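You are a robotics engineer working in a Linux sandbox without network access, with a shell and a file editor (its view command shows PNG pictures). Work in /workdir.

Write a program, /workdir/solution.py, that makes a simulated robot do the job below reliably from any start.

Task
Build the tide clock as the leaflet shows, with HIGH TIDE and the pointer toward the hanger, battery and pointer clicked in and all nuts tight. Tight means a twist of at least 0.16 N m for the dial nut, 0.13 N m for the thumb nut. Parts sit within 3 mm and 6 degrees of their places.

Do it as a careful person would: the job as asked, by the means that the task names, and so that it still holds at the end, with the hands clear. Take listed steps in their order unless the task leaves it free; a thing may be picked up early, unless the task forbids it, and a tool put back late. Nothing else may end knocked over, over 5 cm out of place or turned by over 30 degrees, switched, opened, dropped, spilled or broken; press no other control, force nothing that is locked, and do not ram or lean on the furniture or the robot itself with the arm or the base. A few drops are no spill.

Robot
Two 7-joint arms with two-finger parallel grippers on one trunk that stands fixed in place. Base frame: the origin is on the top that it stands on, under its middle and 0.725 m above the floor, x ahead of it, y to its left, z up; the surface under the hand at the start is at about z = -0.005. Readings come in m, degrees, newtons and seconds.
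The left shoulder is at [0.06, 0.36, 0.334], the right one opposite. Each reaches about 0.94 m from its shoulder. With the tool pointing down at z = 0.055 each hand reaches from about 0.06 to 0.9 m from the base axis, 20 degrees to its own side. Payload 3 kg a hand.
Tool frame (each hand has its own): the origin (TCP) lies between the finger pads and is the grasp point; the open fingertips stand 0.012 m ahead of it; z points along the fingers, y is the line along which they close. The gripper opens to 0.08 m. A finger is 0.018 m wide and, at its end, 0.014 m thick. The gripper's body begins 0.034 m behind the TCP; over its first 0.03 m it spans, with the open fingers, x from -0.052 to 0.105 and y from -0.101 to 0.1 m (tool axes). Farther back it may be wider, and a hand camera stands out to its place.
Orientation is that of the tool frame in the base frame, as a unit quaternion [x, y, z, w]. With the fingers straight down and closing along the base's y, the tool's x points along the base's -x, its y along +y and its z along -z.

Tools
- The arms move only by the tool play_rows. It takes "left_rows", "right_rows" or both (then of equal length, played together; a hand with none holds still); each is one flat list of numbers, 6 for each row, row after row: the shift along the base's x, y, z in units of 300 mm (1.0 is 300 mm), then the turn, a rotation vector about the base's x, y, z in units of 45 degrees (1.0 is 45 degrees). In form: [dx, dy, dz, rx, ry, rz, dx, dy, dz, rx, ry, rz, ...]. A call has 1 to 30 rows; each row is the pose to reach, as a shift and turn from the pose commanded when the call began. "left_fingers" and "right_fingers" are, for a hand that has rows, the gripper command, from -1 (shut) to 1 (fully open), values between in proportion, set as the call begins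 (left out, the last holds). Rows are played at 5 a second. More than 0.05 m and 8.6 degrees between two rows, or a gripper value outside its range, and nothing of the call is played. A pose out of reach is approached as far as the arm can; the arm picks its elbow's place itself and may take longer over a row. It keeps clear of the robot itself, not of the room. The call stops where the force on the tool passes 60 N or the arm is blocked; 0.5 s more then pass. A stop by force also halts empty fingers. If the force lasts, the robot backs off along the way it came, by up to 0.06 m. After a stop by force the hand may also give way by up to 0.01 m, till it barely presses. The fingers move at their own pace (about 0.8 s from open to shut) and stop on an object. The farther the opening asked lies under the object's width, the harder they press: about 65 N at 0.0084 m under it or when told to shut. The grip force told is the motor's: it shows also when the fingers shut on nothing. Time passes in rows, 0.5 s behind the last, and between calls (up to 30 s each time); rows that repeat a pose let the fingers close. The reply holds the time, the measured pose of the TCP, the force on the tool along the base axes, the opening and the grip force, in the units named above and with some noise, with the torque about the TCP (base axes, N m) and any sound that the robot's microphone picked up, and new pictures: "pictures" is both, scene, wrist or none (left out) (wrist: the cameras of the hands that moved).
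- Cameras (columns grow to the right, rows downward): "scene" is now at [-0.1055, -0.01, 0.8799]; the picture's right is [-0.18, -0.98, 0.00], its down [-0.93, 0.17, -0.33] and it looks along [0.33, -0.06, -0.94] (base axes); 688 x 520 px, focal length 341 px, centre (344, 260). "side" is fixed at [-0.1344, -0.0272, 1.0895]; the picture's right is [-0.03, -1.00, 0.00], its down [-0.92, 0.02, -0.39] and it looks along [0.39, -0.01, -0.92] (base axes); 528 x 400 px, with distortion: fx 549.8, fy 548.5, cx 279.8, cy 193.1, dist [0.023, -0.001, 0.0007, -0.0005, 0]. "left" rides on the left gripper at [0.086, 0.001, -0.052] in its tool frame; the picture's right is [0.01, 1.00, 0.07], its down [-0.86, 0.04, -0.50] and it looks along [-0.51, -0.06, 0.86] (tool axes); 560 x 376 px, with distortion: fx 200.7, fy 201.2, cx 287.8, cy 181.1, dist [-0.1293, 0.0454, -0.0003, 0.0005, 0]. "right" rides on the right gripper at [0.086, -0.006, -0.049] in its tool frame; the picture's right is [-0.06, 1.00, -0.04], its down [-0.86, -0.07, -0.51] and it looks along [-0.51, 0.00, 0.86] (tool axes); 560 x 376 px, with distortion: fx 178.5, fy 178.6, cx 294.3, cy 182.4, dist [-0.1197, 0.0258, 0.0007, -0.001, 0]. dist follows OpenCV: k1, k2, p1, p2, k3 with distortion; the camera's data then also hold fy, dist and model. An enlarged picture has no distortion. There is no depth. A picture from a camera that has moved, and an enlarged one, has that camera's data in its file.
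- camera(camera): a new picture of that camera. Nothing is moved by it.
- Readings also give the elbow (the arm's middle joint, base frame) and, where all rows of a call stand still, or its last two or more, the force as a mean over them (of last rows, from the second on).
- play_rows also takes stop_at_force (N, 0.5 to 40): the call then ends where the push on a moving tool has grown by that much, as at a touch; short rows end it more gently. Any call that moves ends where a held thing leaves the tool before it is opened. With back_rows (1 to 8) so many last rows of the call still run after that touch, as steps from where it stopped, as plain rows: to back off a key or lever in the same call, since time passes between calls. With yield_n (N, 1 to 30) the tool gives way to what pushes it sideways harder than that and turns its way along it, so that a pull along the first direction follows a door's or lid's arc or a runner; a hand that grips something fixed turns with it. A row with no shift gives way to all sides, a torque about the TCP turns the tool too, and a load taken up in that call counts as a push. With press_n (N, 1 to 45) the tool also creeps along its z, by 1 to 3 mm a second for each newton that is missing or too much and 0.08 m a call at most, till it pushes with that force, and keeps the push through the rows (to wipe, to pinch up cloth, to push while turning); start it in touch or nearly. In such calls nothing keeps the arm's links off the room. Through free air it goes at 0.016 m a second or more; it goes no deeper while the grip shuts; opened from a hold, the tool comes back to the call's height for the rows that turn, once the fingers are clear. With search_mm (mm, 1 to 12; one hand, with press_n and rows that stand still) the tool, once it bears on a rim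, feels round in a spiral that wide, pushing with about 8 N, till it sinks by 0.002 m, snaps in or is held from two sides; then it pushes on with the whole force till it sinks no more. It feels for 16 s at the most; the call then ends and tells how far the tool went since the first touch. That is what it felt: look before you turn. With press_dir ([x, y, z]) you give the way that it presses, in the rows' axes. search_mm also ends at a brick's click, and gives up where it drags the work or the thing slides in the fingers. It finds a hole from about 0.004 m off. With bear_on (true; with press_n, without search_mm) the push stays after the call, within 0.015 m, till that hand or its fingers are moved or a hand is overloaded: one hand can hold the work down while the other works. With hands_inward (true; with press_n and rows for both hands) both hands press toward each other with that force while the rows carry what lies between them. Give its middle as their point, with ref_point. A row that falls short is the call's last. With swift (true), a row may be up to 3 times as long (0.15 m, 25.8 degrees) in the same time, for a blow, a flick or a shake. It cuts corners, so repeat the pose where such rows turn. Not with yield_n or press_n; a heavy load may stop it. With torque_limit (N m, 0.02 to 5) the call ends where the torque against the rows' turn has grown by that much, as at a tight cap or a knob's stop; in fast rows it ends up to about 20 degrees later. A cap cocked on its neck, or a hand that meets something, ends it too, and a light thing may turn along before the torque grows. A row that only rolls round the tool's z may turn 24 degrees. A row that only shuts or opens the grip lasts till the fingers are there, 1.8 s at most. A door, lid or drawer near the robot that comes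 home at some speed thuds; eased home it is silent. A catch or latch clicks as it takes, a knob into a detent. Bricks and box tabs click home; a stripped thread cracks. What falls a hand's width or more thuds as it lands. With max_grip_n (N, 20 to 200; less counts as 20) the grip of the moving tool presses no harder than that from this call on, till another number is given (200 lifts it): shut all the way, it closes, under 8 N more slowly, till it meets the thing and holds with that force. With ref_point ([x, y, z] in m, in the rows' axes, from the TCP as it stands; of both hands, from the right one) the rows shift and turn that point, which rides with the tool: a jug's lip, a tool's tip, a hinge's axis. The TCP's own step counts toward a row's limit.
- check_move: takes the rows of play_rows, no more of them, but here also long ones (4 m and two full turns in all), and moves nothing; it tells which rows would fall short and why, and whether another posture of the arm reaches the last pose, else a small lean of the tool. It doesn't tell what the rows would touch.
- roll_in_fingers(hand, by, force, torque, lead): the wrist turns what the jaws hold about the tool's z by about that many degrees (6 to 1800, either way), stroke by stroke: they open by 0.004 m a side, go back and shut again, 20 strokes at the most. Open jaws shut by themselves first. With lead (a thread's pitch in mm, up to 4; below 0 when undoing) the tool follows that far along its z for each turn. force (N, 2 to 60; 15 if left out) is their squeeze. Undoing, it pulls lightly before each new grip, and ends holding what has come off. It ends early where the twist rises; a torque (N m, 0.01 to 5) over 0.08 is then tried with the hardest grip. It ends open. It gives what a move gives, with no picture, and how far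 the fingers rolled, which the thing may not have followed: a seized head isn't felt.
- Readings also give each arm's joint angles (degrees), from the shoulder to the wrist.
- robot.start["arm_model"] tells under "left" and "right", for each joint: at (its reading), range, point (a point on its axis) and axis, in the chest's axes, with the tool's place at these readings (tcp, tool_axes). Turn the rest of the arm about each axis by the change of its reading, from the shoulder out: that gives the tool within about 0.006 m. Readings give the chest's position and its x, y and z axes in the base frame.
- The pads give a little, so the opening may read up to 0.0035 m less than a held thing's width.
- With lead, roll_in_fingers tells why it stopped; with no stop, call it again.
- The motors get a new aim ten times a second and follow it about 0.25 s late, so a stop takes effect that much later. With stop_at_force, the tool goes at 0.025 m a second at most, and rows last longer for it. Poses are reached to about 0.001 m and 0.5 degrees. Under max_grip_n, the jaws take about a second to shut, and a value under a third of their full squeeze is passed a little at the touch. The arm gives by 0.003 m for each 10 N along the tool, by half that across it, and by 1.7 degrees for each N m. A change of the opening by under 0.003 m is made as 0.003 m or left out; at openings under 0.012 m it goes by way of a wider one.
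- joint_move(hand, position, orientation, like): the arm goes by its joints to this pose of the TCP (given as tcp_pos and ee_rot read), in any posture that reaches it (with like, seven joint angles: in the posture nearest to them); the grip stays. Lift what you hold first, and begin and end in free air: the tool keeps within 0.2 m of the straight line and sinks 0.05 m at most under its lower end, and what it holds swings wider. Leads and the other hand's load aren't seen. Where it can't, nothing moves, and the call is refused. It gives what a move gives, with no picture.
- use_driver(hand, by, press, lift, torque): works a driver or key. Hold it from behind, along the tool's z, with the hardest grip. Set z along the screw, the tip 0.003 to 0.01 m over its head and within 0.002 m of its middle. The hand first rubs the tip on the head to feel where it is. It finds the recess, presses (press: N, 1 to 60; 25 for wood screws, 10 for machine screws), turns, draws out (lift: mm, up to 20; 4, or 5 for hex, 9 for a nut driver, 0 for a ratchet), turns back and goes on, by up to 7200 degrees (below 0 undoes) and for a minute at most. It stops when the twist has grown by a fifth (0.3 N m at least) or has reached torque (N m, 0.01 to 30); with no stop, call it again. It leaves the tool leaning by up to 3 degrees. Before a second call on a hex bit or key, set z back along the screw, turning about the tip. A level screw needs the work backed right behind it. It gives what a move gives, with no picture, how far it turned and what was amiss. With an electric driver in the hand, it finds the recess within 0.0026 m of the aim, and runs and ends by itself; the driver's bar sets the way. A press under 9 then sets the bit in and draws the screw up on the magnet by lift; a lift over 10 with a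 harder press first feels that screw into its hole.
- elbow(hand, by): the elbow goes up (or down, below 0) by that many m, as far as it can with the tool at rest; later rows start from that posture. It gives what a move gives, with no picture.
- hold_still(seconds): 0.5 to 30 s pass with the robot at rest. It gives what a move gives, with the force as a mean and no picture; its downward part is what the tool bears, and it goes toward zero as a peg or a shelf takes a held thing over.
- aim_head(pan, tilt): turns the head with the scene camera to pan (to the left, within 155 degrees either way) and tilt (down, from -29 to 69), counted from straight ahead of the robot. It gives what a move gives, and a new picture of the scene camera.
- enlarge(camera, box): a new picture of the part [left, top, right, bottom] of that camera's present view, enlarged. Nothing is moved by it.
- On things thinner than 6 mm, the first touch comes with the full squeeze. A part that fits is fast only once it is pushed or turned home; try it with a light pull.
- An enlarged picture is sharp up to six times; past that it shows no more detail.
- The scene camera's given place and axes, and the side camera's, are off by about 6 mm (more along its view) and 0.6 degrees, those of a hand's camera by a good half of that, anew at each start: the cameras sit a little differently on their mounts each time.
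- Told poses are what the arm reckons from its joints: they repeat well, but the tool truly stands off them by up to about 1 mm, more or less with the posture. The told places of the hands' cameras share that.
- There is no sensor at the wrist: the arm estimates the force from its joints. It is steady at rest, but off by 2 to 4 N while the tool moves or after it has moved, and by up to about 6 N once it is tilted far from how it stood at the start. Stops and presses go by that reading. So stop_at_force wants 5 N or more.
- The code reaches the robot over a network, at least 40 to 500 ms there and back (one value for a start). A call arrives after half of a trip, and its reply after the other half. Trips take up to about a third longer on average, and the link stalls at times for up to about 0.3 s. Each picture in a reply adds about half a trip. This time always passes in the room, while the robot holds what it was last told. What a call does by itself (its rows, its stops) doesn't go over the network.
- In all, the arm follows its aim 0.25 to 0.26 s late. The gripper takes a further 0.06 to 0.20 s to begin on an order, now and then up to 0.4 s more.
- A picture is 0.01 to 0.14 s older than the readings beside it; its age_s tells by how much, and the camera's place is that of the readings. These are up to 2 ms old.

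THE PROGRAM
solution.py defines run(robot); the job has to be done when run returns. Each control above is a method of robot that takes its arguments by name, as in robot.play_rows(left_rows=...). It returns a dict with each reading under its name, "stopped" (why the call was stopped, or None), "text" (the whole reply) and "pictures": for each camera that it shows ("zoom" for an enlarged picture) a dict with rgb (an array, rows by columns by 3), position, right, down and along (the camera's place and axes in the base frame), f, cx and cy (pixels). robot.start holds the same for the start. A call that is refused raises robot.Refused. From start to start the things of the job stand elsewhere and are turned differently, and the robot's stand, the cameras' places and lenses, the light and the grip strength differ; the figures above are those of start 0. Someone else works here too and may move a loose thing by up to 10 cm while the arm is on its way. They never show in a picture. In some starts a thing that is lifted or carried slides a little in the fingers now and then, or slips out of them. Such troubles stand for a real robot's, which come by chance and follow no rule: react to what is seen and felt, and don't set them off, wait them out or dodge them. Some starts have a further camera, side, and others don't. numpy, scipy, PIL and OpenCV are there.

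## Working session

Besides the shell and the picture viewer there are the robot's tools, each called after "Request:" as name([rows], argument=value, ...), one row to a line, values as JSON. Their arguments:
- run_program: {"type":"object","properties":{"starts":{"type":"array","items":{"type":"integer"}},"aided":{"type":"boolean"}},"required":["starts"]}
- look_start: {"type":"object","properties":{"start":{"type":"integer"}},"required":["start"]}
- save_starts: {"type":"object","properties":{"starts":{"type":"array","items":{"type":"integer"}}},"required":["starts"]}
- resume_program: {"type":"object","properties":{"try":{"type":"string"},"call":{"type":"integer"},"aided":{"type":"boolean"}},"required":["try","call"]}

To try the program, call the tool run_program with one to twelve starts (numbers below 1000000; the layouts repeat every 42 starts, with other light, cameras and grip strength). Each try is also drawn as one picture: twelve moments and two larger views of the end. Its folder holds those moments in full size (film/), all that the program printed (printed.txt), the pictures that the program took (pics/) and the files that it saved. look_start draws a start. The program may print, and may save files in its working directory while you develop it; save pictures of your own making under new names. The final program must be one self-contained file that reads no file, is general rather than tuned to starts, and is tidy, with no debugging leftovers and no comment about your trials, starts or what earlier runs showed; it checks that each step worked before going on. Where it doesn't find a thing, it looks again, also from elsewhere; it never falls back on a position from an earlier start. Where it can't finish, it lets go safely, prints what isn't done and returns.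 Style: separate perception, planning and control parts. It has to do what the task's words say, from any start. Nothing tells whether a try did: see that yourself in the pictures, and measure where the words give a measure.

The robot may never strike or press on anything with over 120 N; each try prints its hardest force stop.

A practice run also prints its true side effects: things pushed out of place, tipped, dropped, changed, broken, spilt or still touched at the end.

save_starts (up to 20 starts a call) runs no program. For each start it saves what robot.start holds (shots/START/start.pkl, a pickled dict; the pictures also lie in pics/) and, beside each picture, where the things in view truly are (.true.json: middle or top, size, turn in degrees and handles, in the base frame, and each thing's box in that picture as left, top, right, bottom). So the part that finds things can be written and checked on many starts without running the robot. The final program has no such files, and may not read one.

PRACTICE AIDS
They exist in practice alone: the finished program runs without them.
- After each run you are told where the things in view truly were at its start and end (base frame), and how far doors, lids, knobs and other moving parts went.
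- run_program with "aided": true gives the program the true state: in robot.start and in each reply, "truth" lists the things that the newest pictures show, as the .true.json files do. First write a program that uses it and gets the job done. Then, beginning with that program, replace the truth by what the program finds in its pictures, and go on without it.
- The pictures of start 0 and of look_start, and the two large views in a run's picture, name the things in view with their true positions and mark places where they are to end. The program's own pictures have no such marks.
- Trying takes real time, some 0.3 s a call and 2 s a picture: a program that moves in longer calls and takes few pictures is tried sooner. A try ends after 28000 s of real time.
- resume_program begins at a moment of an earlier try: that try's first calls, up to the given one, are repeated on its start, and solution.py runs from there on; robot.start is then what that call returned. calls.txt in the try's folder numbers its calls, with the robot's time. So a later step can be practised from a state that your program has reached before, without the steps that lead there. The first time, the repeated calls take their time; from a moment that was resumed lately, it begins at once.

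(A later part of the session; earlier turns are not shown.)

```bash
cd /workdir && cat src/e_spot.py src/g_room.py
```

```text
# ======================================================================================
# Perception: finding things by their colours
# ======================================================================================

def tones(rgb):
    """Redness, blueness and brightness, as logarithms so that light and colour cast only add to them."""
    log = np.log(rgb + 8.0)
    return np.stack([log[..., 0] - log[..., 1], log[..., 2] - log[..., 1], log.mean(axis=-1)], axis=-1)


def tint_gap(samples, tone):
    return np.linalg.norm((samples - tone)[..., :2], axis=-1)


def main_tone(samples, seed=None):
    """The commonest tone among samples, or the commonest near a seed."""
    tone = np.median(samples, axis=0) if seed is None else seed
    for reach in (0.15, 0.08, 0.05) if seed is None else (0.08, 0.05):
        near = tint_gap(samples, tone) < reach
        if near.mean() > 0.08:
            tone = np.median(samples[near], axis=0)
    return tone


@dataclass
class Table:
    """The table top, with x pointing at the wall behind it."""
    pose: Pose
    depth: float
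    width: float

    def covers(self, points, margin=0.0):
        local = np.abs(self.pose.local(points))
        return (local[..., 0] < self.depth / 2 - margin) & (local[..., 1] < self.width / 2 - margin)

    def places(self, spacing):
        xs, ys = (np.arange(-side / 2, side / 2, spacing) for side in (self.depth, self.width))
        return self.pose.apply(lattice(xs, ys, 0))


def find_table(view, level):
    """The rectangle of the even colour that lies before the robot."""
    xs, ys = np.arange(-0.45, 1.15, 0.005), np.arange(-1.0, 1.0, 0.005)
    plane = lattice(xs, ys, level).reshape(len(xs), len(ys), 3)
    pixels = view.project(plane)
    seen = tones(cv2.GaussianBlur(view.sample(pixels), (0, 0), 0.8))
    middle = (np.abs(plane[..., 0] - 0.3) < 0.2) & (np.abs(plane[..., 1]) < 0.3)
    tone = main_tone(seen[middle])
    outlines = []
    for tolerance in (0.085, 0.06, 0.04):
        mask = (tint_gap(seen, tone) < tolerance) & (np.abs(seen[..., 2] - tone[2]) < 0.7) & view.shows(pixels)
        mask = cv2.morphologyEx(mask.astype(np.uint8), cv2.MORPH_OPEN, np.ones((3, 3)))
        labels = cv2.connectedComponents(mask, connectivity=4)[1]
        top = (np.bincount(labels[middle], minlength=labels.max() + 1) > 50)[labels] & (labels > 0)
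        centre, sides, angle = cv2.minAreaRect(plane[top][:, :2].astype(np.float32))
        depth, width = sides if abs(wrap(angle, 180)) < 45 else sides[::-1]
        yaw = wrap(angle, 90)
        if depth > width:
            depth, width, yaw = width, depth, wrap(yaw + 90, 180)
        outlines.append(Table(Pose.upright((*centre, level), yaw), depth, width))
    return min(outlines, key=lambda table: math.dist((table.depth, table.width), TABLE_SIZE))


def rising(value, edge, width):
    return np.clip((value - edge) / width + 0.5, 0, 1)


def backdrop(seen, tone):
    """The table's tone all over a picture, following slow changes of the light."""
    small = seen[::4, ::4] - tone.astype(np.float32)
    bare = ((tint_gap(small, 0) < 0.08) & (np.abs(small[..., 2]) < 0.7)).astype(np.float32)
    local = cv2.GaussianBlur(small * bare[..., None], (0, 0), 12) / (cv2.GaussianBlur(bare, (0, 0), 12)[..., None] + 0.03)
    return cv2.resize(local, seen.shape[1::-1]) + tone.astype(np.float32)


class Colours:
    """How far each pixel of a view is of each named colour, judged against the table's tone."""

    def __init__(self, view, tone, screens):
        self.view = view
        seen = tones(view.smooth)
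        red, blue, light = np.moveaxis(seen - backdrop(seen, tone), -1, 0)
        black = rising(-light, 0.95, 0.3)
        thing = np.maximum(rising(np.hypot(red, blue), 0.09, 0.08), black)
        grey = thing * rising(blue, 0.03, 0.1) * rising(-red, -0.38, 0.1) * rising(red, -0.22, 0.1)
        pale = thing * rising(light, 0.2, 0.2) * rising(blue, -0.03, 0.1) * rising(-red, -0.36, 0.1)
        self.maps = {
            "table": 1 - thing, "warm": rising(red, 0.27, 0.12), "pale": pale,
            "brass": rising(red, 0.1, 0.1) * rising(-blue, 0.12, 0.15) * rising(light, -0.6, 0.4),
            "blue": rising(-red, 0.1, 0.12) * rising(blue, 0.18, 0.12),
            "dark": np.maximum(grey * rising(-light, -0.4, 0.5), black), "bright": rising(light, 0.3, 0.6),
            "cream": pale * rising(red - blue, -0.07, 0.12), "sky": pale * rising(blue - red, 0.07, 0.12),
            "steel": grey * rising(light, -0.3, 0.3),
        }
        self.hidden = np.pad(np.zeros(red[2:, 2:].shape, np.uint8), 1, constant_values=1)
        self.screens = []
        for body in screens:
            self.hide(body)

    def hide(self, body):
        """Leaves out the pixels that a known body covers."""
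        self.screens.append(body)
        for chunk in body.shape.chunks:
            corners = body.to_room(chunk)
            if self.view.pose.local(corners)[:, 2].min() > 0.01:
                cv2.fillConvexPoly(self.hidden, cv2.convexHull(self.view.project(corners).round().astype(np.int32)), 1)

    def match(self, paints, places, yaw, size):
        """How well the paints of a shape agree with the picture at each place, from 0 to 1."""
        rows, columns = self.view.rgb.shape[:2]
        product, in_sight = 1.0, 0.0
        for colour, points in paints:
            pixels = self.view.project(places[:, None] + points @ turn((0, 0, yaw)).T * (size * MM))
            pixels = np.clip(pixels + 0.5, 0, (columns - 1, rows - 1)).astype(int)
            index = pixels[..., 1] * columns + pixels[..., 0]
            share, clear = self.maps[colour.removeprefix("not ")].ravel()[index], self.hidden.ravel()[index] == 0
            share = 1 - share if colour.startswith("not ") else share
            product = product * (((share * clear).sum(axis=1) + 0.01) / (clear.sum(axis=1) + 0.03) * 0.98 + 0.02)
            in_sight = in_sight + clear.mean(axis=1) / len(paints)
        return product ** (1 / len(paints)) * rising(in_sight, 0.45, 0.5)

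    def peaks(self, shape, places, size, count):
        """The places where a shape may lie, whichever way it is turned."""
        places = places[self.match(shape.paints[:1], places, 0, size) > 0.35]
        scores = self.match(shape.paints[:2], places, 0, size)
        for _ in range(count):
            if not len(places) or scores.max() < 0.45:
                return
            near = np.linalg.norm(places - places[scores.argmax()], axis=1) < np.clip(shape.radius * MM, 0.016, 0.03)
            yield places[near & (scores > 0.95 * scores.max())].mean(axis=0)
            scores[near] = 0


def patch(centre, span, spacing):
    ticks = np.arange(-span, span + spacing / 2, spacing)
    return lattice(ticks, ticks, 0) + centre


def examine(kind, colours, place, size):
    """The likeliest pose of a kind of thing near a place on the table, by its colours and then by its edges."""
    view, shape = colours.view, kind.shape
    places = patch(place, 9.6 * MM, 1.6 * MM)
    yaws = np.arange(0, max(kind.symmetry, 1), 3)
    scores = np.array([colours.match(shape.paints, places, yaw, size) for yaw in yaws])
    top, things = scores.max(), []
    while scores.max() >= 0.75 * top:
        turned, placed = np.unravel_index(scores.argmax(), scores.shape)
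        scores[np.abs(wrap(yaws - yaws[turned], kind.symmetry or 360)) < 70] = -1
        for height in kind.heights:
            foot = view.slide_to_height(places[placed], place[2] + height * size * MM)
            body = search(Body(shape, Pose.upright(foot, yaws[turned]), size), view, 4 * MM,
                          (-6, -3, 0, 3, 6) if kind.symmetry else (0,), colours.screens, cells=6)
            found = fit(body, [view], freedom(yaw=5 * bool(kind.symmetry)), colours.screens, reach=(1.5, 0.8, 0.5))
            agreement = colours.match(shape.paints, found.body.pose.p[None], found.body.pose.yaw, size)[0]
            things.append(Thing(kind, found.body, agreement * math.sqrt(found.score())))
    return max(things, key=lambda thing: thing.score)


def spot(kind, colours, places, size, count=3):
    """Sightings of a kind of thing among some places on the table."""
    places = places[colours.view.shows(colours.view.project(places))]
    return [examine(kind, colours, place, size) for place in colours.peaks(kind.shape, places, size, count)]


def surest(things, least=0.5):
    return max((thing for thing in things if thing.score >= least), key=lambda thing: thing.score, default=None)


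def triangulate(thing, level, from_above, from_aside, screens):
    """The place of a thing that was found in one view, made exact with a second one, and its score in that."""
    body, fits = thing.body, []
    for height in thing.kind.heights:
        foot = from_above.slide_to_height(body.pose.p, level + height * body.size * MM)
        fits.append(fit(body.at(Pose(foot, body.pose.R)), [from_above, from_aside],
                        freedom(z=1 * MM, yaw=3 * bool(thing.kind.symmetry)), screens))
    body = max(fits, key=Fit.score).body
    return body, fit(body, [from_aside], freedom(xy=0.2 * MM), screens, reach=(0.4,)).score()


def find_leaflet(colours, table):
    """The leaflet, which stands near the middle of the table's far edge."""
    places = table.pose.apply(lattice(table.depth / 2 - np.arange(0.05, 0.24, 0.008), np.arange(-0.3, 0.3, 0.008), 0))
    trials = [(colours.match(LEAFLET.paints, places, yaw, size), yaw, size)
              for yaw in table.pose.yaw - 90 + np.arange(-12, 13, 2) for size in (0.92, 0.96, 1.0, 1.04, 1.08)]
    scores, yaw, size = max(trials, key=lambda trial: trial[0].max())
    rough = Body(LEAFLET, Pose.upright(places[scores.argmax()], yaw), size)
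    return fit(rough, [colours.view], freedom(yaw=3, size=0.03), reach=(8, 5, 3)).body


# ======================================================================================
# Planning: room to move
# ======================================================================================

SHOULDERS = {"left": vec(0.06, 0.36, 0.334), "right": vec(0.06, -0.36, 0.334)}
UPPER_ARM, FOREARM, WRIST_OFFSET, HAND_LENGTH = 0.327, 0.393, 0.088, 0.207
MIDDLE_TWIST = {"left": 135.0, "right": 225.0}
TWIST_RANGE = 156.0
FINGERTIP = 0.012
ROW_SHIFT, ROW_TURN = 0.044, 7.5


def skin(shape, spacing):
    """Points in metres all over the boxes of a shape."""
    points = []
    for low, high in shape.boxes:
        grid = lattice(*(np.linspace(a, b, math.ceil((b - a) / spacing) + 1) for a, b in zip(low, high)))
        points.append(grid[((grid == low) | (grid == high)).any(axis=1)])
    return np.vstack(points) * MM


PALM_SKIN = skin(PALM, 16)


@lru_cache(maxsize=None)
def finger_skin(opening):
    return skin(draw_fingers(opening), 7)


def lean_and_yaw(R):
    """Splits a tool orientation into its lean from straight down (a rotation vector) and its yaw."""
    lean = unit(np.cross(-UP, R[:, 2])) * math.degrees(math.acos(np.clip(-R[2, 2], -1, 1)))
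    return lean, bearing(turn(-lean) @ R[:, 0])


class Posture:
    """Roughly how an arm stands, elbow up, with its tool at a pose."""

    def __init__(self, hand, pose):
        self.shoulder = SHOULDERS[hand]
        self.pose = pose
        flange = pose.apply((0, 0, -HAND_LENGTH))
        self.swing = bearing(flange - self.shoulder)
        self.lean, yaw = lean_and_yaw(pose.R)
        self.twist = wrap(yaw - self.swing - MIDDLE_TWIST[hand])
        self.yaw = self.swing + MIDDLE_TWIST[hand] + self.twist
        self.wrist = flange - WRIST_OFFSET * unit(np.cross(pose.R[:, 2], heading(self.swing + 90)))
        self.stretch = np.linalg.norm(self.wrist - self.shoulder)

    @property
    def possible(self):
        return 0.17 < self.stretch < 0.716 and abs(self.twist) < TWIST_RANGE

    @property
    def strain(self):
        """0 for an easy posture, about 1 for each joint that nears its limit."""
        return (max(0.0, 0.25 - self.stretch) / 0.04 + max(0.0, self.stretch - 0.62) / 0.08
                + max(0.0, abs(self.twist) - 125) / 30)

    def links(self):
        """Centres and radii of balls that cover the arm behind the gripper."""
        way = unit(self.wrist - self.shoulder)
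        along = np.clip((UPPER_ARM ** 2 - FOREARM ** 2 + self.stretch ** 2) / (2 * self.stretch), -UPPER_ARM, UPPER_ARM)
        elbow = (self.shoulder + way * along
                 + np.cross(way, heading(self.swing + 90)) * math.sqrt(UPPER_ARM ** 2 - along ** 2))
        centres = [*self.pose.apply(lattice(0, 0, (-0.13, -0.19, -0.25))), self.wrist, (self.wrist + elbow) / 2, elbow]
        return np.array(centres), vec(0.07, 0.055, 0.055, 0.1, 0.09, 0.1)

    def polar(self):
        offset = self.pose.p - self.shoulder
        return vec(math.hypot(*offset[:2]), bearing(offset), self.pose.p[2], self.yaw, *self.lean[:2])


def from_polar(hand, polar):
    radius, swing, z, yaw, *lean = polar
    return Pose(SHOULDERS[hand] + radius * heading(swing), turn((*lean, 0)) @ pointing_down(yaw)).at_height(z)


def straight(start, end, shift=ROW_SHIFT):
    """Rows from one pose to another in a straight line."""
    count = math.ceil(max(np.linalg.norm(end.p - start.p) / shift,
                          np.linalg.norm(turn_between(start.R, end.R)) / ROW_TURN, 0.5))
    return [start.toward(end, (k + 1) / count) for k in range(count)]


def sweep(hand, corners):
    """Rows along a line of polar coordinates about the arm's own foot, which keeps the wrist in its range."""
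    rows = []
    for a, b in zip(corners, corners[1:]):
        step = b - a
        length = math.hypot(step[0], max(a[0], b[0]) * math.radians(step[1]), step[2])
        count = math.ceil(max(length / ROW_SHIFT, (abs(step[3]) + 1.5 * np.linalg.norm(step[4:])) / ROW_TURN))
        rows += [from_polar(hand, a + step * (k + 1) / count) for k in range(count)]
    return rows


@dataclass
class Bulk:
    """What moves with a hand: its fingers at an opening, and a held body, placed in the tool frame."""
    opening: float
    load: Body = None

    @cached_property
    def fingers(self):
        return finger_skin(round(self.opening / MM))

    @cached_property
    def points(self):
        return np.vstack([self.fingers, self.load.edges]) if self.load else self.fingers


class Room:
    """What is known to stand where."""

    def __init__(self, table):
        self.table = table
        self.walls = Body(draw_walls(table.depth / MM, table.width / MM), table.pose)
        self.size = 1.0
        self.leaflet = None
        self.clock = None
        self.loose = []
        self.fitted = {}

    @property
    def level(self):
        return self.table.pose.p[2]

    @property
    def things(self):
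        return [*filter(None, [self.clock]), *self.loose]

    @property
    def fixtures(self):
        return [TRUNK, *filter(None, [self.leaflet])]

    def height(self, drawn):
        """The height in the room of a height in the case's drawing."""
        return self.level + drawn * self.size * MM

    def correct(self, offset, size):
        """Shifts and scales all that is known, once a hand has measured the case more exactly."""
        self.size = size
        self.table.pose = self.table.pose.shifted(offset)
        self.walls, self.leaflet = (body.at(body.pose.shifted(offset)) for body in (self.walls, self.leaflet))
        for thing in self.things:
            thing.body = Body(thing.body.shape, thing.body.pose.shifted(offset), size)

    def seated(self, seat):
        """The body of a part where it sits, or where it is to sit."""
        play = self.fitted[SEATS[0]][0] * (1, 1, 0) if seat.on_shaft else 0
        place, yaw = self.fitted.get(seat, (vec(*seat.place) + play, 0))
        clock = self.clock.body
        return Body(seat.kind.shape, Pose.upright(clock.to_room(place), clock.pose.yaw + yaw), self.size)

    def gap(self, seat):
        """How far a part in the clock still stands above its seat."""
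        return (self.fitted[seat][0][2] - seat.place[2]) * self.size * MM

    def clock_without(self, left_out=None):
        """The case with the parts in it as one body."""
        shape = Shape().join(CASE.shape)
        shape.paints = CASE.shape.paints
        for seat, (place, yaw) in self.fitted.items():
            if seat is not left_out:
                shape.join(seat.kind.shape, place, yaw)
        return Body(shape, self.clock.body.pose, self.size)

    def build_in(self, seat, body):
        """Notes that a part sits in the clock as this body, or with None that it does not."""
        self.fitted.pop(seat, None)
        if body:
            yaw = wrap(body.pose.yaw - self.clock.body.pose.yaw, seat.kind.symmetry) if seat.kind.symmetry else 0.0
            self.fitted[seat] = (self.clock.body.to_drawing(body.pose.p), yaw)
        self.clock.body = self.clock_without()
        self.clock.kind = replace(CASE, shape=self.clock.body.shape)

    def clearance(self, hand, poses, bulk, handled=None):
        """The least gap between the arm and the room at any of some tool poses; the fingers may touch one thing."""
        tips = np.vstack([pose.apply(bulk.points) for pose in poses])
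        palm = np.vstack([pose.apply(PALM_SKIN) for pose in poses])
        whole = np.vstack([tips, palm])
        centres, radii = map(np.concatenate, zip(*(Posture(hand, pose).links() for pose in poses)))
        gaps = [palm[:, 2].min() - self.level - 0.004, TRUNK.distance(whole).min() - 0.002]
        for body in filter(None, (self.walls, self.leaflet)):
            gaps += [body.distance(whole).min() - 0.014, (body.distance(centres, 0.15) - radii).min()]
        gaps += [thing.body.distance(palm if thing is handled else whole).min() for thing in self.things]
        return min(gaps)

    def travel_height(self, pose, bulk):
        """The TCP height at which the hand and its load pass over everything that lies on the table."""
        hanging = pose.p[2] - pose.apply(np.vstack([bulk.points, PALM_SKIN]))[:, 2].min()
        return self.height(CASE.shape.height) + 0.014 + hanging

    def routes(self, hand, start, end, bulk):
        """Ways from one pose to another that keep clear of the room, the shorter ones first."""
        needed = min(0.012, self.clearance(hand, [start, end], bulk)) - 0.002
        a, b = Posture(hand, start).polar(), Posture(hand, end).polar()
        lowest = max(self.travel_height(start, bulk), self.travel_height(end, bulk))
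        for extra in (0.0, 0.07, 0.15, 0.25):
            up, down = a.copy(), b.copy()
            up[2], down[2] = max(a[2], lowest + extra), max(b[2], lowest + extra)
            front = Posture(hand, Pose(vec(0.3, SHOULDERS[hand][1] / 6, 0), start.R)).polar()
            detours = [[], [np.r_[up[:2], down[2:]]], [np.r_[down[:2], up[2:]]],
                       [np.r_[down[0], up[1], down[2:]]], [np.r_[up[0], down[1], up[2:]]],
                       [np.r_[front[:2], up[2:]], np.r_[front[:2], down[2:]]]]
            for detour in detours:
                rows = sweep(hand, [a, up, *detour, down, b]) or [end]
                if self.clearance(hand, rows, bulk) >= needed:
                    yield rows

    def parking_places(self, hand):
        """Poses high over an arm's own side of the table, the ones furthest out of the way first."""
        inward = -np.sign(SHOULDERS[hand][1])
        places = [from_polar(hand, (radius, swing, 0.53, swing + 180, 0, 0))
                  for swing in inward * np.arange(0, 70, 10) for radius in (0.34, 0.40, 0.46)]
        return sorted(places, key=lambda place: -min(self.clearance(hand, [place], Bulk(0.08)), 0.02))
```

```bash
cd /workdir && cat src/h_plan.py src/k_arm.py
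```

```text
# ======================================================================================
# Planning: looks, grips and strokes
# ======================================================================================

FETCH_PITCHES = (0, 20, 35, 48, -20, -30)
SLACK_TO_TAKE, SLACK_TO_LEAVE = 9 * MM, 4 * MM


def tool_pose(body, grip):
    """The tool's pose for a grip; a pitched hand holds with the lower corners of its pads."""
    R = body.pose.R @ pointing_down(grip.yaw, grip.pitch)
    pad = vec(-5.5 * np.sign(grip.pitch), 0, 9) * MM
    above_tips = (3 * abs(R[2, 2]) + 3.5 * abs(R[2, 0])) * MM
    return Pose(body.to_room(grip.spot) + UP * above_tips - R @ pad, R)


def column(room, pose, bulk):
    """Poses from one near the table straight up to the height of travel."""
    top = max(room.travel_height(pose, bulk) - pose.p[2], 0.0)
    return [pose.raised(height) for height in (0, min(top, 0.012), min(top, 0.03), top)]


def effort(room, hand, poses, bulk, handled=None, roomy=0.006):
    """How awkward some tool poses are for an arm: 0 if easy and roomy, endless if they cannot be had."""
    postures = [Posture(hand, pose) for pose in poses]
    if not all(posture.possible for posture in postures):
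        return math.inf
    gap = room.clearance(hand, poses, bulk, handled)
    return max(posture.strain for posture in postures) + 2 * max(0.0, 1 - gap / roomy) if gap > 0 else math.inf


@dataclass
class Move:
    """A thing is to be taken with a grip and set down as the body goal, in the clock or else on the table."""
    hand: str
    grip: Grip
    goal: Body
    into_clock: bool
    cost: float

    @property
    def width(self):
        return self.grip.width * self.goal.size * MM


def raised_over_rest(room, thing, grips):
    """The grips as they are, or with the fingertips above the rails if the thing lies in the rest."""
    if thing.body.pose.p[2] < room.height(REST_FLOOR / 2) or REST_FLOOR not in thing.kind.heights:
        return grips
    return [replace(grip, spot=(*grip.spot[:2], REST_TOP - REST_FLOOR + 0.7)) for grip in grips]


def grip_effort(room, hand, body, grip, slack, handled, roomy):
    bulk = Bulk(grip.width * body.size * MM + slack)
    return effort(room, hand, column(room, tool_pose(body, grip), bulk), bulk, handled, roomy)


def moves_into_clock(room, thing, seat, body=None):
    """Ways to put a thing straight into its seat, from where it lies or from where body lies."""
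    goal = room.seated(seat)
    goal = goal.at(goal.pose.at_height(room.height(seat.landing)))
    period = thing.kind.symmetry or 15
    goals = [goal.nudged(vec(0, 0, 0, 0, 0, angle, 0)) for angle in range(0, 360, period)]
    grips = raised_over_rest(room, thing, thing.kind.grips) if body is None else thing.kind.grips
    body, known, moves = body or thing.body, {}, []
    for hand, grip in itertools.product(HANDS, grips):
        taking = grip.cost + grip_effort(room, hand, body, grip, SLACK_TO_TAKE, thing, 0.008)
        if taking == math.inf:
            continue
        options, twist = [], Posture(hand, tool_pose(body, grip)).twist
        for target in goals:
            pose = tool_pose(target, grip)
            key = (hand, *pose.p.round(3), round(pose.yaw))
            if key not in known:
                known[key] = grip_effort(room, hand, target, grip, SLACK_TO_LEAVE, thing, 0.004), Posture(hand, pose).twist
            leaving, end_twist = known[key]
            options.append(Move(hand, grip, target, True, taking + leaving + abs(end_twist - twist) / 900))
        moves.append(min(options, key=lambda move: move.cost))
    return [move for move in moves if move.cost < math.inf]


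def free_places(room, hand, thing):
    """Places on the table with room for a thing and the fingers round it, the best for an arm first."""
    places = room.table.places(0.02)
    places = places[room.table.covers(places, thing.body.radius + 0.03) & (places[:, 0] > 0.14)]
    bodies = room.fixtures + [other.body for other in room.things if other is not thing]
    gaps = np.min([body.distance(places + UP * 0.002, 0.3) for body in bodies], axis=0) - thing.body.radius
    stretch = {side: np.abs(np.linalg.norm((places - SHOULDERS[side])[:, :2], axis=1) - 0.5) for side in HANDS}
    merit = np.minimum(gaps, 0.05) - np.maximum(stretch[hand] - 0.14, 0) - 0.05 * sum(stretch.values())
    merit[gaps < 0.008] = -np.inf
    while merit.max() > -np.inf:
        best = places[merit.argmax()]
        merit[np.linalg.norm(places - best, axis=1) < 0.06] = -np.inf
        yield best


def resting_places(room, hand, thing, grip):
    """Bodies as which a thing held with a grip can be set on the table, the best first."""
    for place in itertools.islice(free_places(room, hand, thing), 6):
        easy = bearing(place - SHOULDERS[hand]) + 180 - grip.yaw
        for angle in (0, 40, -40, 80, -80, 120, -120, 180):
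            body = thing.body.at(Pose.upright(place, easy + angle))
            if grip_effort(room, hand, body, grip, SLACK_TO_TAKE, thing, 0.012) < 1.0:
                yield body


def moves_to_table(room, thing, seat):
    """Ways to fetch a thing out of an awkward place to one from which it can be put into its seat."""
    grips = raised_over_rest(room, thing, thing.kind.spare_grips or thing.kind.grips)
    holds = []
    for hand, grip, pitch in itertools.product(HANDS, grips, FETCH_PITCHES):
        grip = replace(grip, pitch=pitch)
        cost = abs(pitch) / 40 + grip_effort(room, hand, thing.body, grip, SLACK_TO_TAKE, thing, 0.008)
        if cost < math.inf:
            holds.append((cost, hand, grip))
    for cost, hand, grip in sorted(holds, key=lambda hold: hold[0]):
        for body in itertools.islice(resting_places(room, hand, thing, grip), 12):
            if moves_into_clock(room, thing, seat, body):
                yield Move(hand, grip, body, False, cost)
                break


def viewpoints(room, hand, camera, body, like, bulk, distance=None):
    """Tool poses from which a hand's camera looks down on a whole body; those turned like a given one are best."""
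    centre = (body.edges.min(axis=0) + body.edges.max(axis=0)) / 2
    radius = np.linalg.norm(body.edges - centre, axis=1).max() + 0.012
    distance = distance or max(0.14, 1.8 * radius)
    spare = max(0.0, camera.half_angle - math.degrees(math.atan2(radius, distance)))
    wanted, options = Posture(hand, like), []
    for angle, pitch, further in itertools.product(range(-180, 180, 30), (0, 20, 35, 48, -20), (1.0, 1.4)):
        R = pointing_down(wanted.yaw + angle, pitch)
        for aside in {float(np.clip(30 - pitch, -spare, spare)), 0.0}:
            sight = R @ turn((0, aside, 0)) @ camera.mount.R[:, 2]
            eye = centre - sight * distance * further
            pose = Pose(eye - R @ camera.mount.p, R)
            posture = Posture(hand, pose)
            cost = (math.degrees(math.acos(-sight[2])) / 40 + abs(posture.twist - wanted.twist) / 120 + 2 * (further - 1)
                    + np.linalg.norm(posture.lean - wanted.lean) / 25 + posture.strain)
            line = np.linspace(centre + UP * 0.01, eye, 16)
            if posture.possible and all(fixture.distance(line).min() > 0 for fixture in room.fixtures):
                options.append((cost, pose))
    for _, pose in sorted(options, key=lambda option: option[0]):
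        if pose.p[2] > room.level + 0.04 and room.clearance(hand, column(room, pose, bulk), bulk) > 0.012:
            yield pose


def poses_to_press(room, hand, point, yaws):
    """Tool poses that put the shut fingertips on a point of the clock, the best first."""
    poses = [Pose(point + UP * FINGERTIP, pointing_down(yaw)) for yaw in yaws]
    costs = [effort(room, hand, column(room, pose, Bulk(0)), Bulk(0), room.clock) + k / 50 for k, pose in enumerate(poses)]
    return [poses[k] for k in np.argsort(costs) if costs[k] < math.inf]


def stroke_range(room, hand, point, opening):
    """The widest run of tool yaws, as its lowest and highest, through which a hand can roll about a point."""
    middle = bearing(point - SHOULDERS[hand]) + MIDDLE_TWIST[hand]
    yaws = middle + np.arange(-150, 151, 7.5)

    def clear(yaw):
        pose = Pose(point, pointing_down(yaw))
        return Posture(hand, pose).possible and room.clearance(hand, [pose], Bulk(opening), room.clock) > 0.002

    runs = [list(run) for free, run in itertools.groupby(yaws, clear) if free]
    run = max(runs, key=len, default=[middle])
    return run[0], run[-1]


# ======================================================================================
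# Control: arms and cameras
# ======================================================================================

GIVE = 0.3 * MM  # how far an arm yields along its tool for each newton
TOUCH_FORCE = 6.0
ROLL_STEP = 23.5


class Setback(Exception):
    """A step did not work out and may be tried again."""


class Camera:
    """A camera on a carrier. error is how it truly sits on its mount, tone how the table looks to it."""

    def __init__(self, robot, name, picture, carrier):
        self.robot, self.name = robot, name
        self.mount = carrier.inverse() @ camera_pose(picture)
        self.frame = vec(*picture["rgb"].shape[1::-1])
        self.focal, self.centre = picture["f"], vec(picture["cx"], picture["cy"])
        self.bend = picture.get("dist", (0, 0))[:2]
        self.half_angle = math.degrees(math.atan2(min(self.centre[1], self.frame[1] - self.centre[1]), self.focal))
        self.error = np.zeros(6)
        self.tone = None

    def box(self, carrier, points, margin):
        """The part of the picture that holds some points and a margin round them."""
        local = (carrier @ self.mount).local(points)
        depth = np.maximum(local[:, 2:], 0.03)
        flat = local[:, :2] / depth
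        square = np.minimum((flat ** 2).sum(axis=1, keepdims=True), 2.5)
        pixels = flat * (1 + self.bend[0] * square + self.bend[1] * square ** 2) * self.focal + self.centre
        low = np.clip((pixels - margin * self.focal / depth).min(axis=0), 0, self.frame)
        high = np.clip((pixels + margin * self.focal / depth).max(axis=0), 0, self.frame)
        sides = self.frame * max(*((high - low) / self.frame), 1 / 6)
        corner = np.clip((low + high - sides) / 2, 0, self.frame - sides)
        return *corner, *(corner + sides)

    def look(self, carrier, points=None, margin=0.0):
        box = (0, 0, *self.frame) if points is None else self.box(carrier, points, margin)
        reply = self.robot.enlarge(camera=self.name, box=[int(value) for value in box])
        return View(reply["pictures"]["zoom"], self.error)


def encode(start, poses):
    """Poses as the robot's rows, counted from a commanded pose; turns run on past half a circle."""
    rows, last = [], np.zeros(3)
    for pose in poses:
        rotvec = turn_between(start.R, pose.R)
        other = rotvec - 360 * unit(rotvec)
        last = other if np.linalg.norm(other - last) < np.linalg.norm(rotvec - last) else rotvec
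        rows += [*((pose.p - start.p) / 0.3), *(last / 45)]
    return [float(value) for value in rows]


class Arm:
    """One arm with its gripper and camera. aim is the pose last commanded, pose the one last measured.

    load is the thing in the fingers, with its body placed in the tool frame.
    """

    def __init__(self, robot, hand, room):
        self.robot, self.hand, self.room = robot, hand, room
        self.sounds = ""
        self.read(robot.start)
        self.aim = self.pose
        self.camera = Camera(robot, hand, robot.start["pictures"][hand], self.pose)
        self.load = None
        self.parked = False
        self.calibrated = False

    def read(self, reply):
        self.pose = Pose(vec(*reply[self.hand + "_tcp_pos"]), Rotation.from_quat(reply[self.hand + "_ee_rot"]).as_matrix())
        self.elbow = vec(*reply[self.hand + "_elbow"])
        self.twist = reply[self.hand + "_ft_torque"][2]
        self.opening = reply[self.hand + "_grip_width"]
        self.sounds += " ".join(line for line in reply["text"].splitlines() if line.startswith("heard"))

    @property
    def bulk(self):
        return Bulk(self.opening, self.load and self.load.body)

    @property
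    def fingers(self):
        return Body(draw_fingers(round(self.opening / MM)), self.pose)

    @property
    def carried(self):
        return self.load.body.at(self.pose @ self.load.body.pose)

    @property
    def screens(self):
        return [self.fingers, self.carried] if self.load else [self.fingers]

    def look(self, points=None, margin=0.0):
        return self.camera.look(self.pose, points, margin)

    def reaches(self, poses):
        """Whether the robot says that it can follow these rows from where it stands."""
        lowest = int(np.argmin([pose.p[2] for pose in poses]))
        picks = sorted({lowest, *np.linspace(len(poses) - 1, 0, 29).round().astype(int)})
        try:
            reply = self.robot.check_move(**{self.hand + "_rows": encode(self.aim, [poses[k] for k in picks])})
        except self.robot.Refused:
            return False
        return "fall short" not in reply["text"]

    def play(self, poses, opening=None, **options):
        """Plays one call of rows and tells why it stopped early, if it did."""
        options[self.hand + "_rows"] = encode(self.aim, poses)
        if opening is not None:
            options[self.hand + "_fingers"] = float(np.clip(opening / 0.04 - 1, -1, 1))
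        reply = self.robot.play_rows(**options)
        self.read(reply)
        self.parked = False
        stopped = reply["stopped"]
        if stopped and "row's line" in stopped:
            way = unit(poses[-1].p - self.aim.p)
            self.aim = Pose(self.aim.p + way * (way @ (self.pose.p - self.aim.p)), poses[-1].R)
        elif stopped or "out of reach" in reply["text"]:
            self.aim = self.pose
        else:
            self.aim = poses[-1]
        return stopped

    def set_fingers(self, opening):
        self.play([self.aim], opening)

    def raise_elbow(self):
        """Brings back an elbow that has drifted aside, and tells how far it then is from the walls."""
        posture = Posture(self.hand, self.aim)
        aside = abs((self.elbow - posture.shoulder) @ heading(posture.swing + 90))
        if aside > (0.04 if self.room.walls.distance(self.elbow[None], 1.0)[0] < 0.3 else 0.12):
            self.read(self.robot.elbow(hand=self.hand, by=0.3))
        return self.room.walls.distance(self.elbow[None], 1.0)[0]

    def follow(self, poses, opening=None):
        """Moves through free air."""
        stopped = self.play(poses, opening)
        if stopped or np.linalg.norm(self.pose.p - poses[-1].p) > 0.006:
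            raise Setback(f"the {self.hand} hand did not get through: {stopped or 'out of reach'}")

    def go(self, goal, opening=None):
        self.follow(straight(self.aim, goal, 0.025), opening)

    def way(self, goal, bulk, then=()):
        """Rows that lead to a pose clear of the room, if the robot can follow them and some more."""
        routes = itertools.islice(self.room.routes(self.hand, self.aim, goal, bulk), 6)
        return next((rows for rows in routes if self.reaches([*rows, *then])), None)

    def travel(self, goal, opening=None):
        """Goes to a pose by a clear way, in short legs while the elbow is near a wall; tells if there was a way."""
        slack = self.raise_elbow()
        rows = self.way(goal, replace(self.bulk, opening=max(self.opening, opening or 0)))
        if not rows:
            return False
        while True:
            count = int(np.clip((slack - 0.12) / 0.015, 5, 24))
            self.follow(rows[:count], opening)
            rows = rows[count:]
            if not rows:
                return True
            slack = self.raise_elbow()

    def rise(self, extra=0.0):
        self.go(self.aim.at_height(max(self.aim.p[2], self.room.travel_height(self.aim, self.bulk) + extra)))

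    def park(self):
        """Takes the arm out of the way of the other one and of the head's view, with its elbow straight up."""
        if self.parked:
            return
        if not any(self.travel(place) for place in self.room.parking_places(self.hand)):
            raise Setback(f"the {self.hand} arm finds no way to its parking place")
        swing = Posture(self.hand, self.aim).swing * -np.sign(SHOULDERS[self.hand][1])
        self.read(self.robot.joint_move(hand=self.hand, position=self.aim.p.tolist(),
                                        orientation=Rotation.from_matrix(self.aim.R).as_quat().tolist(),
                                        like=[float(swing), -35, 0, 121, 0, 94, 0]))
        self.parked = True

    def bear_down(self, force):
        """Aims so far under the tool that the arm's give presses with a force; tells whether something bears it."""
        depth = force * GIVE
        self.play(straight(self.aim, self.aim.at_height(self.pose.p[2] - depth), 2 * MM))
        return self.pose.p[2] - self.aim.p[2] > 0.55 * depth

    def ease_off(self):
        self.play([self.aim.at_height(self.pose.p[2])])

    def feel_down(self, z, step=1.5 * MM):
        """Lowers the tool gently toward a height, and tells whether it came to bear on something."""
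        while self.aim.p[2] > z + 0.1 * MM:
            stopped = self.play(straight(self.aim, self.aim.at_height(z), step)[:30], stop_at_force=TOUCH_FORCE)
            if stopped and "force" not in stopped:
                raise Setback(f"the {self.hand} hand was stopped on its way down: {stopped}")
            if (stopped or self.pose.p[2] > self.aim.p[2] + 0.8 * MM) and self.bear_down(TOUCH_FORCE):
                return True
        return False

    def roll(self, angle, first=(), last=(), opening=None):
        """Rolls the upright tool, anticlockwise from above, between some steps given as shifts."""
        count = math.ceil(abs(angle) / ROLL_STEP)
        steps = ([np.r_[shift, 0, 0, 0] for shift in first] + [vec(0, 0, 0, 0, 0, angle / max(count, 1))] * count
                 + [np.r_[shift, 0, 0, 0] for shift in last])
        stopped = self.play(list(itertools.accumulate(steps, Pose.nudged, initial=self.aim))[1:], opening)
        if stopped:
            raise Setback(f"the {self.hand} hand was stopped while turning: {stopped}")
```

```bash
cd /workdir && cat src/m_look.py
```

```text
# ======================================================================================
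# Control: looking
# ======================================================================================

ORIGIN = Pose(np.zeros(3))
HEAD_TILES = list(itertools.product(((-0.1, 0.36), (0.26, 0.78)), ((-0.68, 0.08), (-0.08, 0.64))))
OUT_OF_THE_HEADS_SIGHT = [(0.19, -0.47), (0.33, -0.54), (0.11, 0.0), (0.19, 0.47), (0.33, 0.54)]
SEARCH_DISC = Shape().circle(100, 0, 16).tube(0, 100, 0, 1)


class Lookout:
    """Takes the pictures that keep the room's map true, and lets one arm at a time into the room."""

    def __init__(self, robot, room, arms):
        self.robot, self.room, self.arms = robot, room, arms
        self.head = None
        self.doubts = []

    def colours(self, camera, view, screens=()):
        room = self.room
        places = room.table.places(0.008)
        places = places[view.shows(view.project(places))]
        for body in room.fixtures + [thing.body for thing in room.things]:
            places = places[body.distance(places + UP * 0.002) > 0.012]
        if len(places) > 20:
            camera.tone = main_tone(tones(view.sample(view.project(places))), camera.tone)
        tone = main_tone(tones(view.smooth[::8, ::8]).reshape(-1, 3)) if camera.tone is None else camera.tone
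        return Colours(view, tone, [*room.fixtures, *screens])

    def missing(self, kind):
        wanted = 1 if kind is REST else sum(seat.kind is kind and seat not in self.room.fitted for seat in SEATS)
        return wanted - sum(thing.kind is kind for thing in self.room.loose)

    def gather(self, pictures):
        """Adds the missing loose things that some pictures show, the large ones first."""
        room, places = self.room, self.room.table.places(0.003)
        for kind in KINDS:
            if self.missing(kind) <= 0:
                continue
            seen = [thing for colours in pictures for thing in spot(kind, colours, places, room.size)]
            for thing, doubt in itertools.product(seen, self.doubts):
                if doubt.kind is kind and flat_distance(doubt.body.pose.p, thing.body.pose.p) < 0.02:
                    thing.score *= 0.85
            while self.missing(kind) > 0 and (best := surest(seen)):
                room.loose.append(best)
                seen = [thing for thing in seen if flat_distance(thing.body.pose.p, best.body.pose.p) > 0.015]
                for colours in pictures:
                    colours.hide(best.body)

    def find_clock(self, overview):
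        """Finds the case, with whatever is in it, from the head; at first its size is open, too."""
        room = self.room
        kind, sizes = (room.clock.kind, [room.size]) if room.clock else (CASE, [1.0, 0.9, 0.95, 1.05, 1.1])
        seen = []
        for place in overview.peaks(kind.shape, room.table.places(0.006), sizes[0], 3):
            colours = self.colours(self.head, self.head.look(ORIGIN, place[None], 0.15))
            seen += [(thing, colours.view) for size in sizes for thing in spot(kind, colours, patch(place, 0.021, 0.003), size, 1)]
            if surest((thing for thing, _ in seen), 0.75):
                break
        clock = surest(thing for thing, _ in seen)
        if not clock:
            raise Setback("the case is not to be seen")
        if not room.clock:
            clock.body = fit(clock.body, [dict(seen)[clock]], freedom(yaw=3, size=0.03), reach=(2, 1, 0.6)).body
        room.clock, room.size = clock, clock.body.size

    def survey(self):
        """Maps the table anew from the head, with both arms out of the way."""
        room = self.room
        for arm in self.arms.values():
            arm.park()
        if not self.head:
            self.head = Camera(self.robot, "scene", self.robot.aim_head(pan=0, tilt=69)["pictures"]["scene"], ORIGIN)
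        overview = self.colours(self.head, self.head.look(ORIGIN))
        if not room.leaflet:
            room.leaflet = find_leaflet(overview, room.table)
            overview.hide(room.leaflet)
        self.find_clock(overview)
        room.loose = []
        self.gather([self.colours(self.head, self.head.look(ORIGIN, lattice(xs, ys, room.level)), [room.clock.body])
                     for xs, ys in HEAD_TILES])

    def search_table(self, kind):
        """Looks over the table with the hands' cameras until a missing thing turns up."""
        room = self.room
        places = np.vstack([[(x, y, room.level) for x, y in OUT_OF_THE_HEADS_SIGHT],
                            *(lattice((0.05, 0.22, 0.39, 0.56), y, room.level) for y in np.arange(-0.54, 0.55, 0.18))])
        for place in places[room.table.covers(places, -0.04)]:
            if any(fixture.distance(place[None] + UP * 0.01)[0] < 0 for fixture in room.fixtures):
                continue
            arm = self.use("left" if place[1] > 0.01 else "right")
            disc = Body(SEARCH_DISC, Pose(place))
            if self.hover_over(arm, disc, arm.aim):
                screens = arm.screens + [thing.body for thing in room.things]
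                self.gather([self.colours(arm.camera, arm.look(disc.edges, 0.02), screens)])
            if any(thing.kind is kind for thing in room.loose):
                return

    def find(self, kind):
        if not any(thing.kind is kind for thing in self.room.loose):
            self.search_table(kind)
        thing = surest((thing for thing in self.room.loose if thing.kind is kind), 0)
        if not thing:
            raise Setback(f"the {kind.name} is nowhere to be seen")
        return thing

    def use(self, hand):
        """Gives the room to one arm."""
        arm = self.arms[hand]
        for other in self.arms.values():
            if other is not arm:
                other.park()
        if not arm.calibrated:
            self.calibrate(arm)
        return arm

    def hover_over(self, arm, body, like, opening=None, distance=None):
        bulk = replace(arm.bulk, opening=opening or arm.opening)
        poses = viewpoints(self.room, arm.hand, arm.camera, body, like, bulk, distance)
        return any(arm.travel(pose, opening) for pose in itertools.islice(poses, 10))

    def find_again(self, arm, thing, view, span):
        """Tells whether a view shows a thing within a span of its known place, and notes where."""
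        room = self.room
        colours = self.colours(arm.camera, view, arm.screens + [other.body for other in room.things if other is not thing])
        found = surest(spot(thing.kind, colours, patch(thing.body.pose.at_height(room.level).p, span, 0.003), room.size, 2), 0.45)
        if found:
            thing.body, thing.score = found.body, found.score
        return bool(found)

    def study(self, arm, thing, like, opening=None):
        """Looks down on a thing from close by, following it if it has been moved, and returns that view."""
        for _ in range(3):
            if not self.hover_over(arm, thing.body, like, opening):
                raise Setback(f"the {arm.hand} hand cannot get a look at the {thing.kind.name}")
            view = arm.look(thing.body.edges, 0.022)
            if self.find_again(arm, thing, view, 0.021):
                return view
            if not self.find_again(arm, thing, arm.look(), 0.135):
                break
        self.doubts.append(thing)
        raise Setback(f"the {thing.kind.name} is not where it was seen")

    def touch_rim(self, arm):
        """The height at which the shut fingers meet the case's rim, or the ring on it, and that height in the drawing."""
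        room = self.room
        drawn = RIM_HEIGHT + sum(seat.kind.shape.height for seat in room.fitted if seat.kind is RING)
        for angle in sorted((90, 270, 45, 135, 225, 315), key=lambda a: abs(wrap(a + room.clock.body.pose.yaw, 180)), reverse=True):
            point = room.clock.body.to_room(74 * heading(angle) + UP * drawn)
            for pose in poses_to_press(room, arm.hand, point, room.clock.body.pose.yaw + angle + vec(0, 180)):
                if arm.travel(pose.raised(0.018), 0.0) and arm.feel_down(pose.p[2] - 0.018):
                    return arm.pose.p[2] - FINGERTIP, drawn
        raise Setback(f"the {arm.hand} hand did not meet the case's rim")

    def calibrate(self, arm):
        """Finds how a hand's camera truly sits, and the table's height and the parts' size, on the case."""
        room, clock = self.room, self.room.clock
        known, views = clock.body.pose.p, []
        middle = bearing(known - SHOULDERS[arm.hand]) + MIDDLE_TWIST[arm.hand]
        sense = np.sign(Posture(arm.hand, arm.aim).twist) or 1
        likes = [Pose(known, pointing_down(middle + sense * twist)) for twist in (110, 20, -70, -130)]
        views.append(self.study(arm, clock, likes[0], 0.0))
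        for like, distance in zip(likes[1:], (0.16, 0.24, 0.16)):
            if self.hover_over(arm, clock.body, like, distance=distance):
                views.append(arm.look(clock.body.edges, 0.012))
        mount = (arm.camera.error, vec(0.003, 0.003, 0.005, 0.4, 0.4, 0.4))
        rough = fit(clock.body, views, freedom(z=0.003, yaw=3, size=0.02), reach=(4, 3, 2, 1.2, 0.7), camera=mount)
        clock.body = rough.body
        touched, drawn = self.touch_rim(arm)
        arm.rise()
        views.append(arm.look(clock.body.edges, 0.006))
        found = rough
        for _ in range(2):
            lift = touched - drawn * found.body.size * MM - found.body.pose.p[2]
            error = found.camera_error + np.r_[-lift * arm.camera.mount.R[2], 0, 0, 0]
            found = fit(found.body.at(found.body.pose.raised(lift)), views, freedom(yaw=3, size=0.02),
                        reach=(1, 0.6, 0.35), camera=(error, mount[1]))
        if min(fit(found.body, [view], freedom(xy=0.2 * MM), reach=(0.6,)).score() for view in views) < 0.4:
            raise Setback("the pictures of the case do not agree")
        offset = found.body.pose.p - known
        if any(other.calibrated for other in self.arms.values()) or np.linalg.norm(offset) > 0.025:
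            offset = offset * (0, 0, 1)
        room.correct(offset, found.body.size)
        self.head.error = self.head.error + np.r_[offset @ self.head.mount.R, 0, 0, 0]
        clock.body, arm.camera.error, arm.calibrated = found.body, found.camera_error, True

    def track_clock(self, arm, screens=()):
        """Tells whether the clock is still about where it was, and notes its exact place."""
        clock = self.room.clock
        view, screens = arm.look(clock.body.edges, 0.006), [*arm.screens, *screens]
        body = search(clock.body, view, 3 * MM, (0, -2, 2), screens, cells=4)
        found = fit(body, [view], freedom(z=1 * MM, yaw=2), screens)
        if found.score() < 0.45:
            return False
        clock.body = found.body
        return True

    def line_up(self, arm, seat):
        """Measures, in one picture, how the load sits in the fingers and where the shaft stands in the case."""
        room, carried = self.room, arm.carried
        view = arm.look(np.vstack([carried.edges, room.seated(seat).edges]), 0.008)
        turning = 3 * bool(seat.kind.symmetry)
        found = fit(carried, [view], freedom(xy=0.5 * MM, z=0.5 * MM, tilt=0.5, yaw=turning), [arm.fingers], reach=(0.8, 0.4, 0.25))
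        slid = fit(search(carried, view, 6 * MM, screens=[arm.fingers]), [view],
                   freedom(xy=4 * MM, z=4 * MM, tilt=6, yaw=turning), [arm.fingers], reach=(2, 1.2, 0.8, 0.4, 0.25))
        found = slid if slid.score() > found.score() + 0.12 else found
        arm.load.body = carried.at(arm.pose.inverse() @ found.body.pose)
        if seat.on_shaft:
            movement = fit(room.seated(SEATS[0]), [view], freedom(xy=0.4 * MM),
                           [room.clock_without(SEATS[0]), *arm.screens], reach=(0.6, 0.4, 0.25))
            room.build_in(SEATS[0], movement.body)
        return found.score() > 0.35

    def inspect(self, arm, seat, height):
        """The body of a part that sits in its seat at a height, as seen from above, or None if it is not there."""
        room = self.room
        wanted = room.seated(seat)
        if not self.track_clock(arm, [wanted]):
            self.study(arm, room.clock, arm.aim)
        wanted = room.seated(seat)
        wanted = wanted.at(wanted.pose.at_height(room.clock.body.to_room((0, 0, height))[2]))
        view, screens = arm.look(wanted.edges, 0.01), [room.clock_without(seat), arm.fingers]
        turns = (0, -3, 3, -6, 6, -9, 9) if seat.kind.symmetry else (0,)
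        found = fit(search(wanted, view, 3 * MM, turns, screens, cells=6), [view], freedom(yaw=max(turns)), screens)
        askew = abs(wrap(found.body.pose.yaw - wanted.pose.yaw))
        in_place = found.score() > 0.4 and flat_distance(found.body.pose.p, wanted.pose.p) < 2.5 * MM and askew < 4.5
        return found.body if in_place else None

    def watch_turning(self, arm, seat):
        """How far the clock has turned with the nut that the hand is on, in degrees clockwise."""
        room, clock = self.room, self.room.clock
        body, pivot = room.clock_without(seat), Pose(room.seated(seat).pose.p)
        view, screens = arm.look(body.edges, 0.004), [room.seated(seat), arm.fingers]

        def support(trial):
            trace = Trace(trial, view, screens)
            return trace.support(trace.pixels[None], max(1.5, 0.8 * MM * trace.density.mean()))[0]

        trials = [body.at(Pose.upright(pivot.p, angle) @ pivot.inverse() @ body.pose) for angle in np.arange(-30, 4, 1.0)]
        starts = {body, max(trials, key=support)}
        found = max((fit(start, [view], freedom(z=0.5 * MM, yaw=2), screens) for start in starts), key=Fit.score)
        if found.score() < 0.35:
            raise Setback("the clock has moved away under the hand")
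        clock.body = clock.body.at(found.body.pose)
        return wrap(body.pose.yaw - found.body.pose.yaw)

    def gauge_nut(self, arm, seat, advance):
        """How far a nut that should have gone down by advance still stands above its seat."""
        room = self.room
        nut = room.seated(seat)
        view = arm.look(nut.edges, 0.016)
        rest = fit(room.clock_without(seat), [view], freedom(xy=1 * MM), [nut, arm.fingers], reach=(0.8, 0.4, 0.25)).body
        room.clock.body = room.clock.body.at(rest.pose)
        nut = room.seated(seat)
        fits = [fit(nut.at(nut.pose.raised(-drop)), [view], freedom(xy=0.0, z=1 * MM), [rest, arm.fingers], reach=(0.5, 0.3, 0.2))
                for drop in advance + vec(0, -1, 1) * MM]
        room.build_in(seat, max(fits, key=Fit.score).body)
        return room.gap(seat)
```

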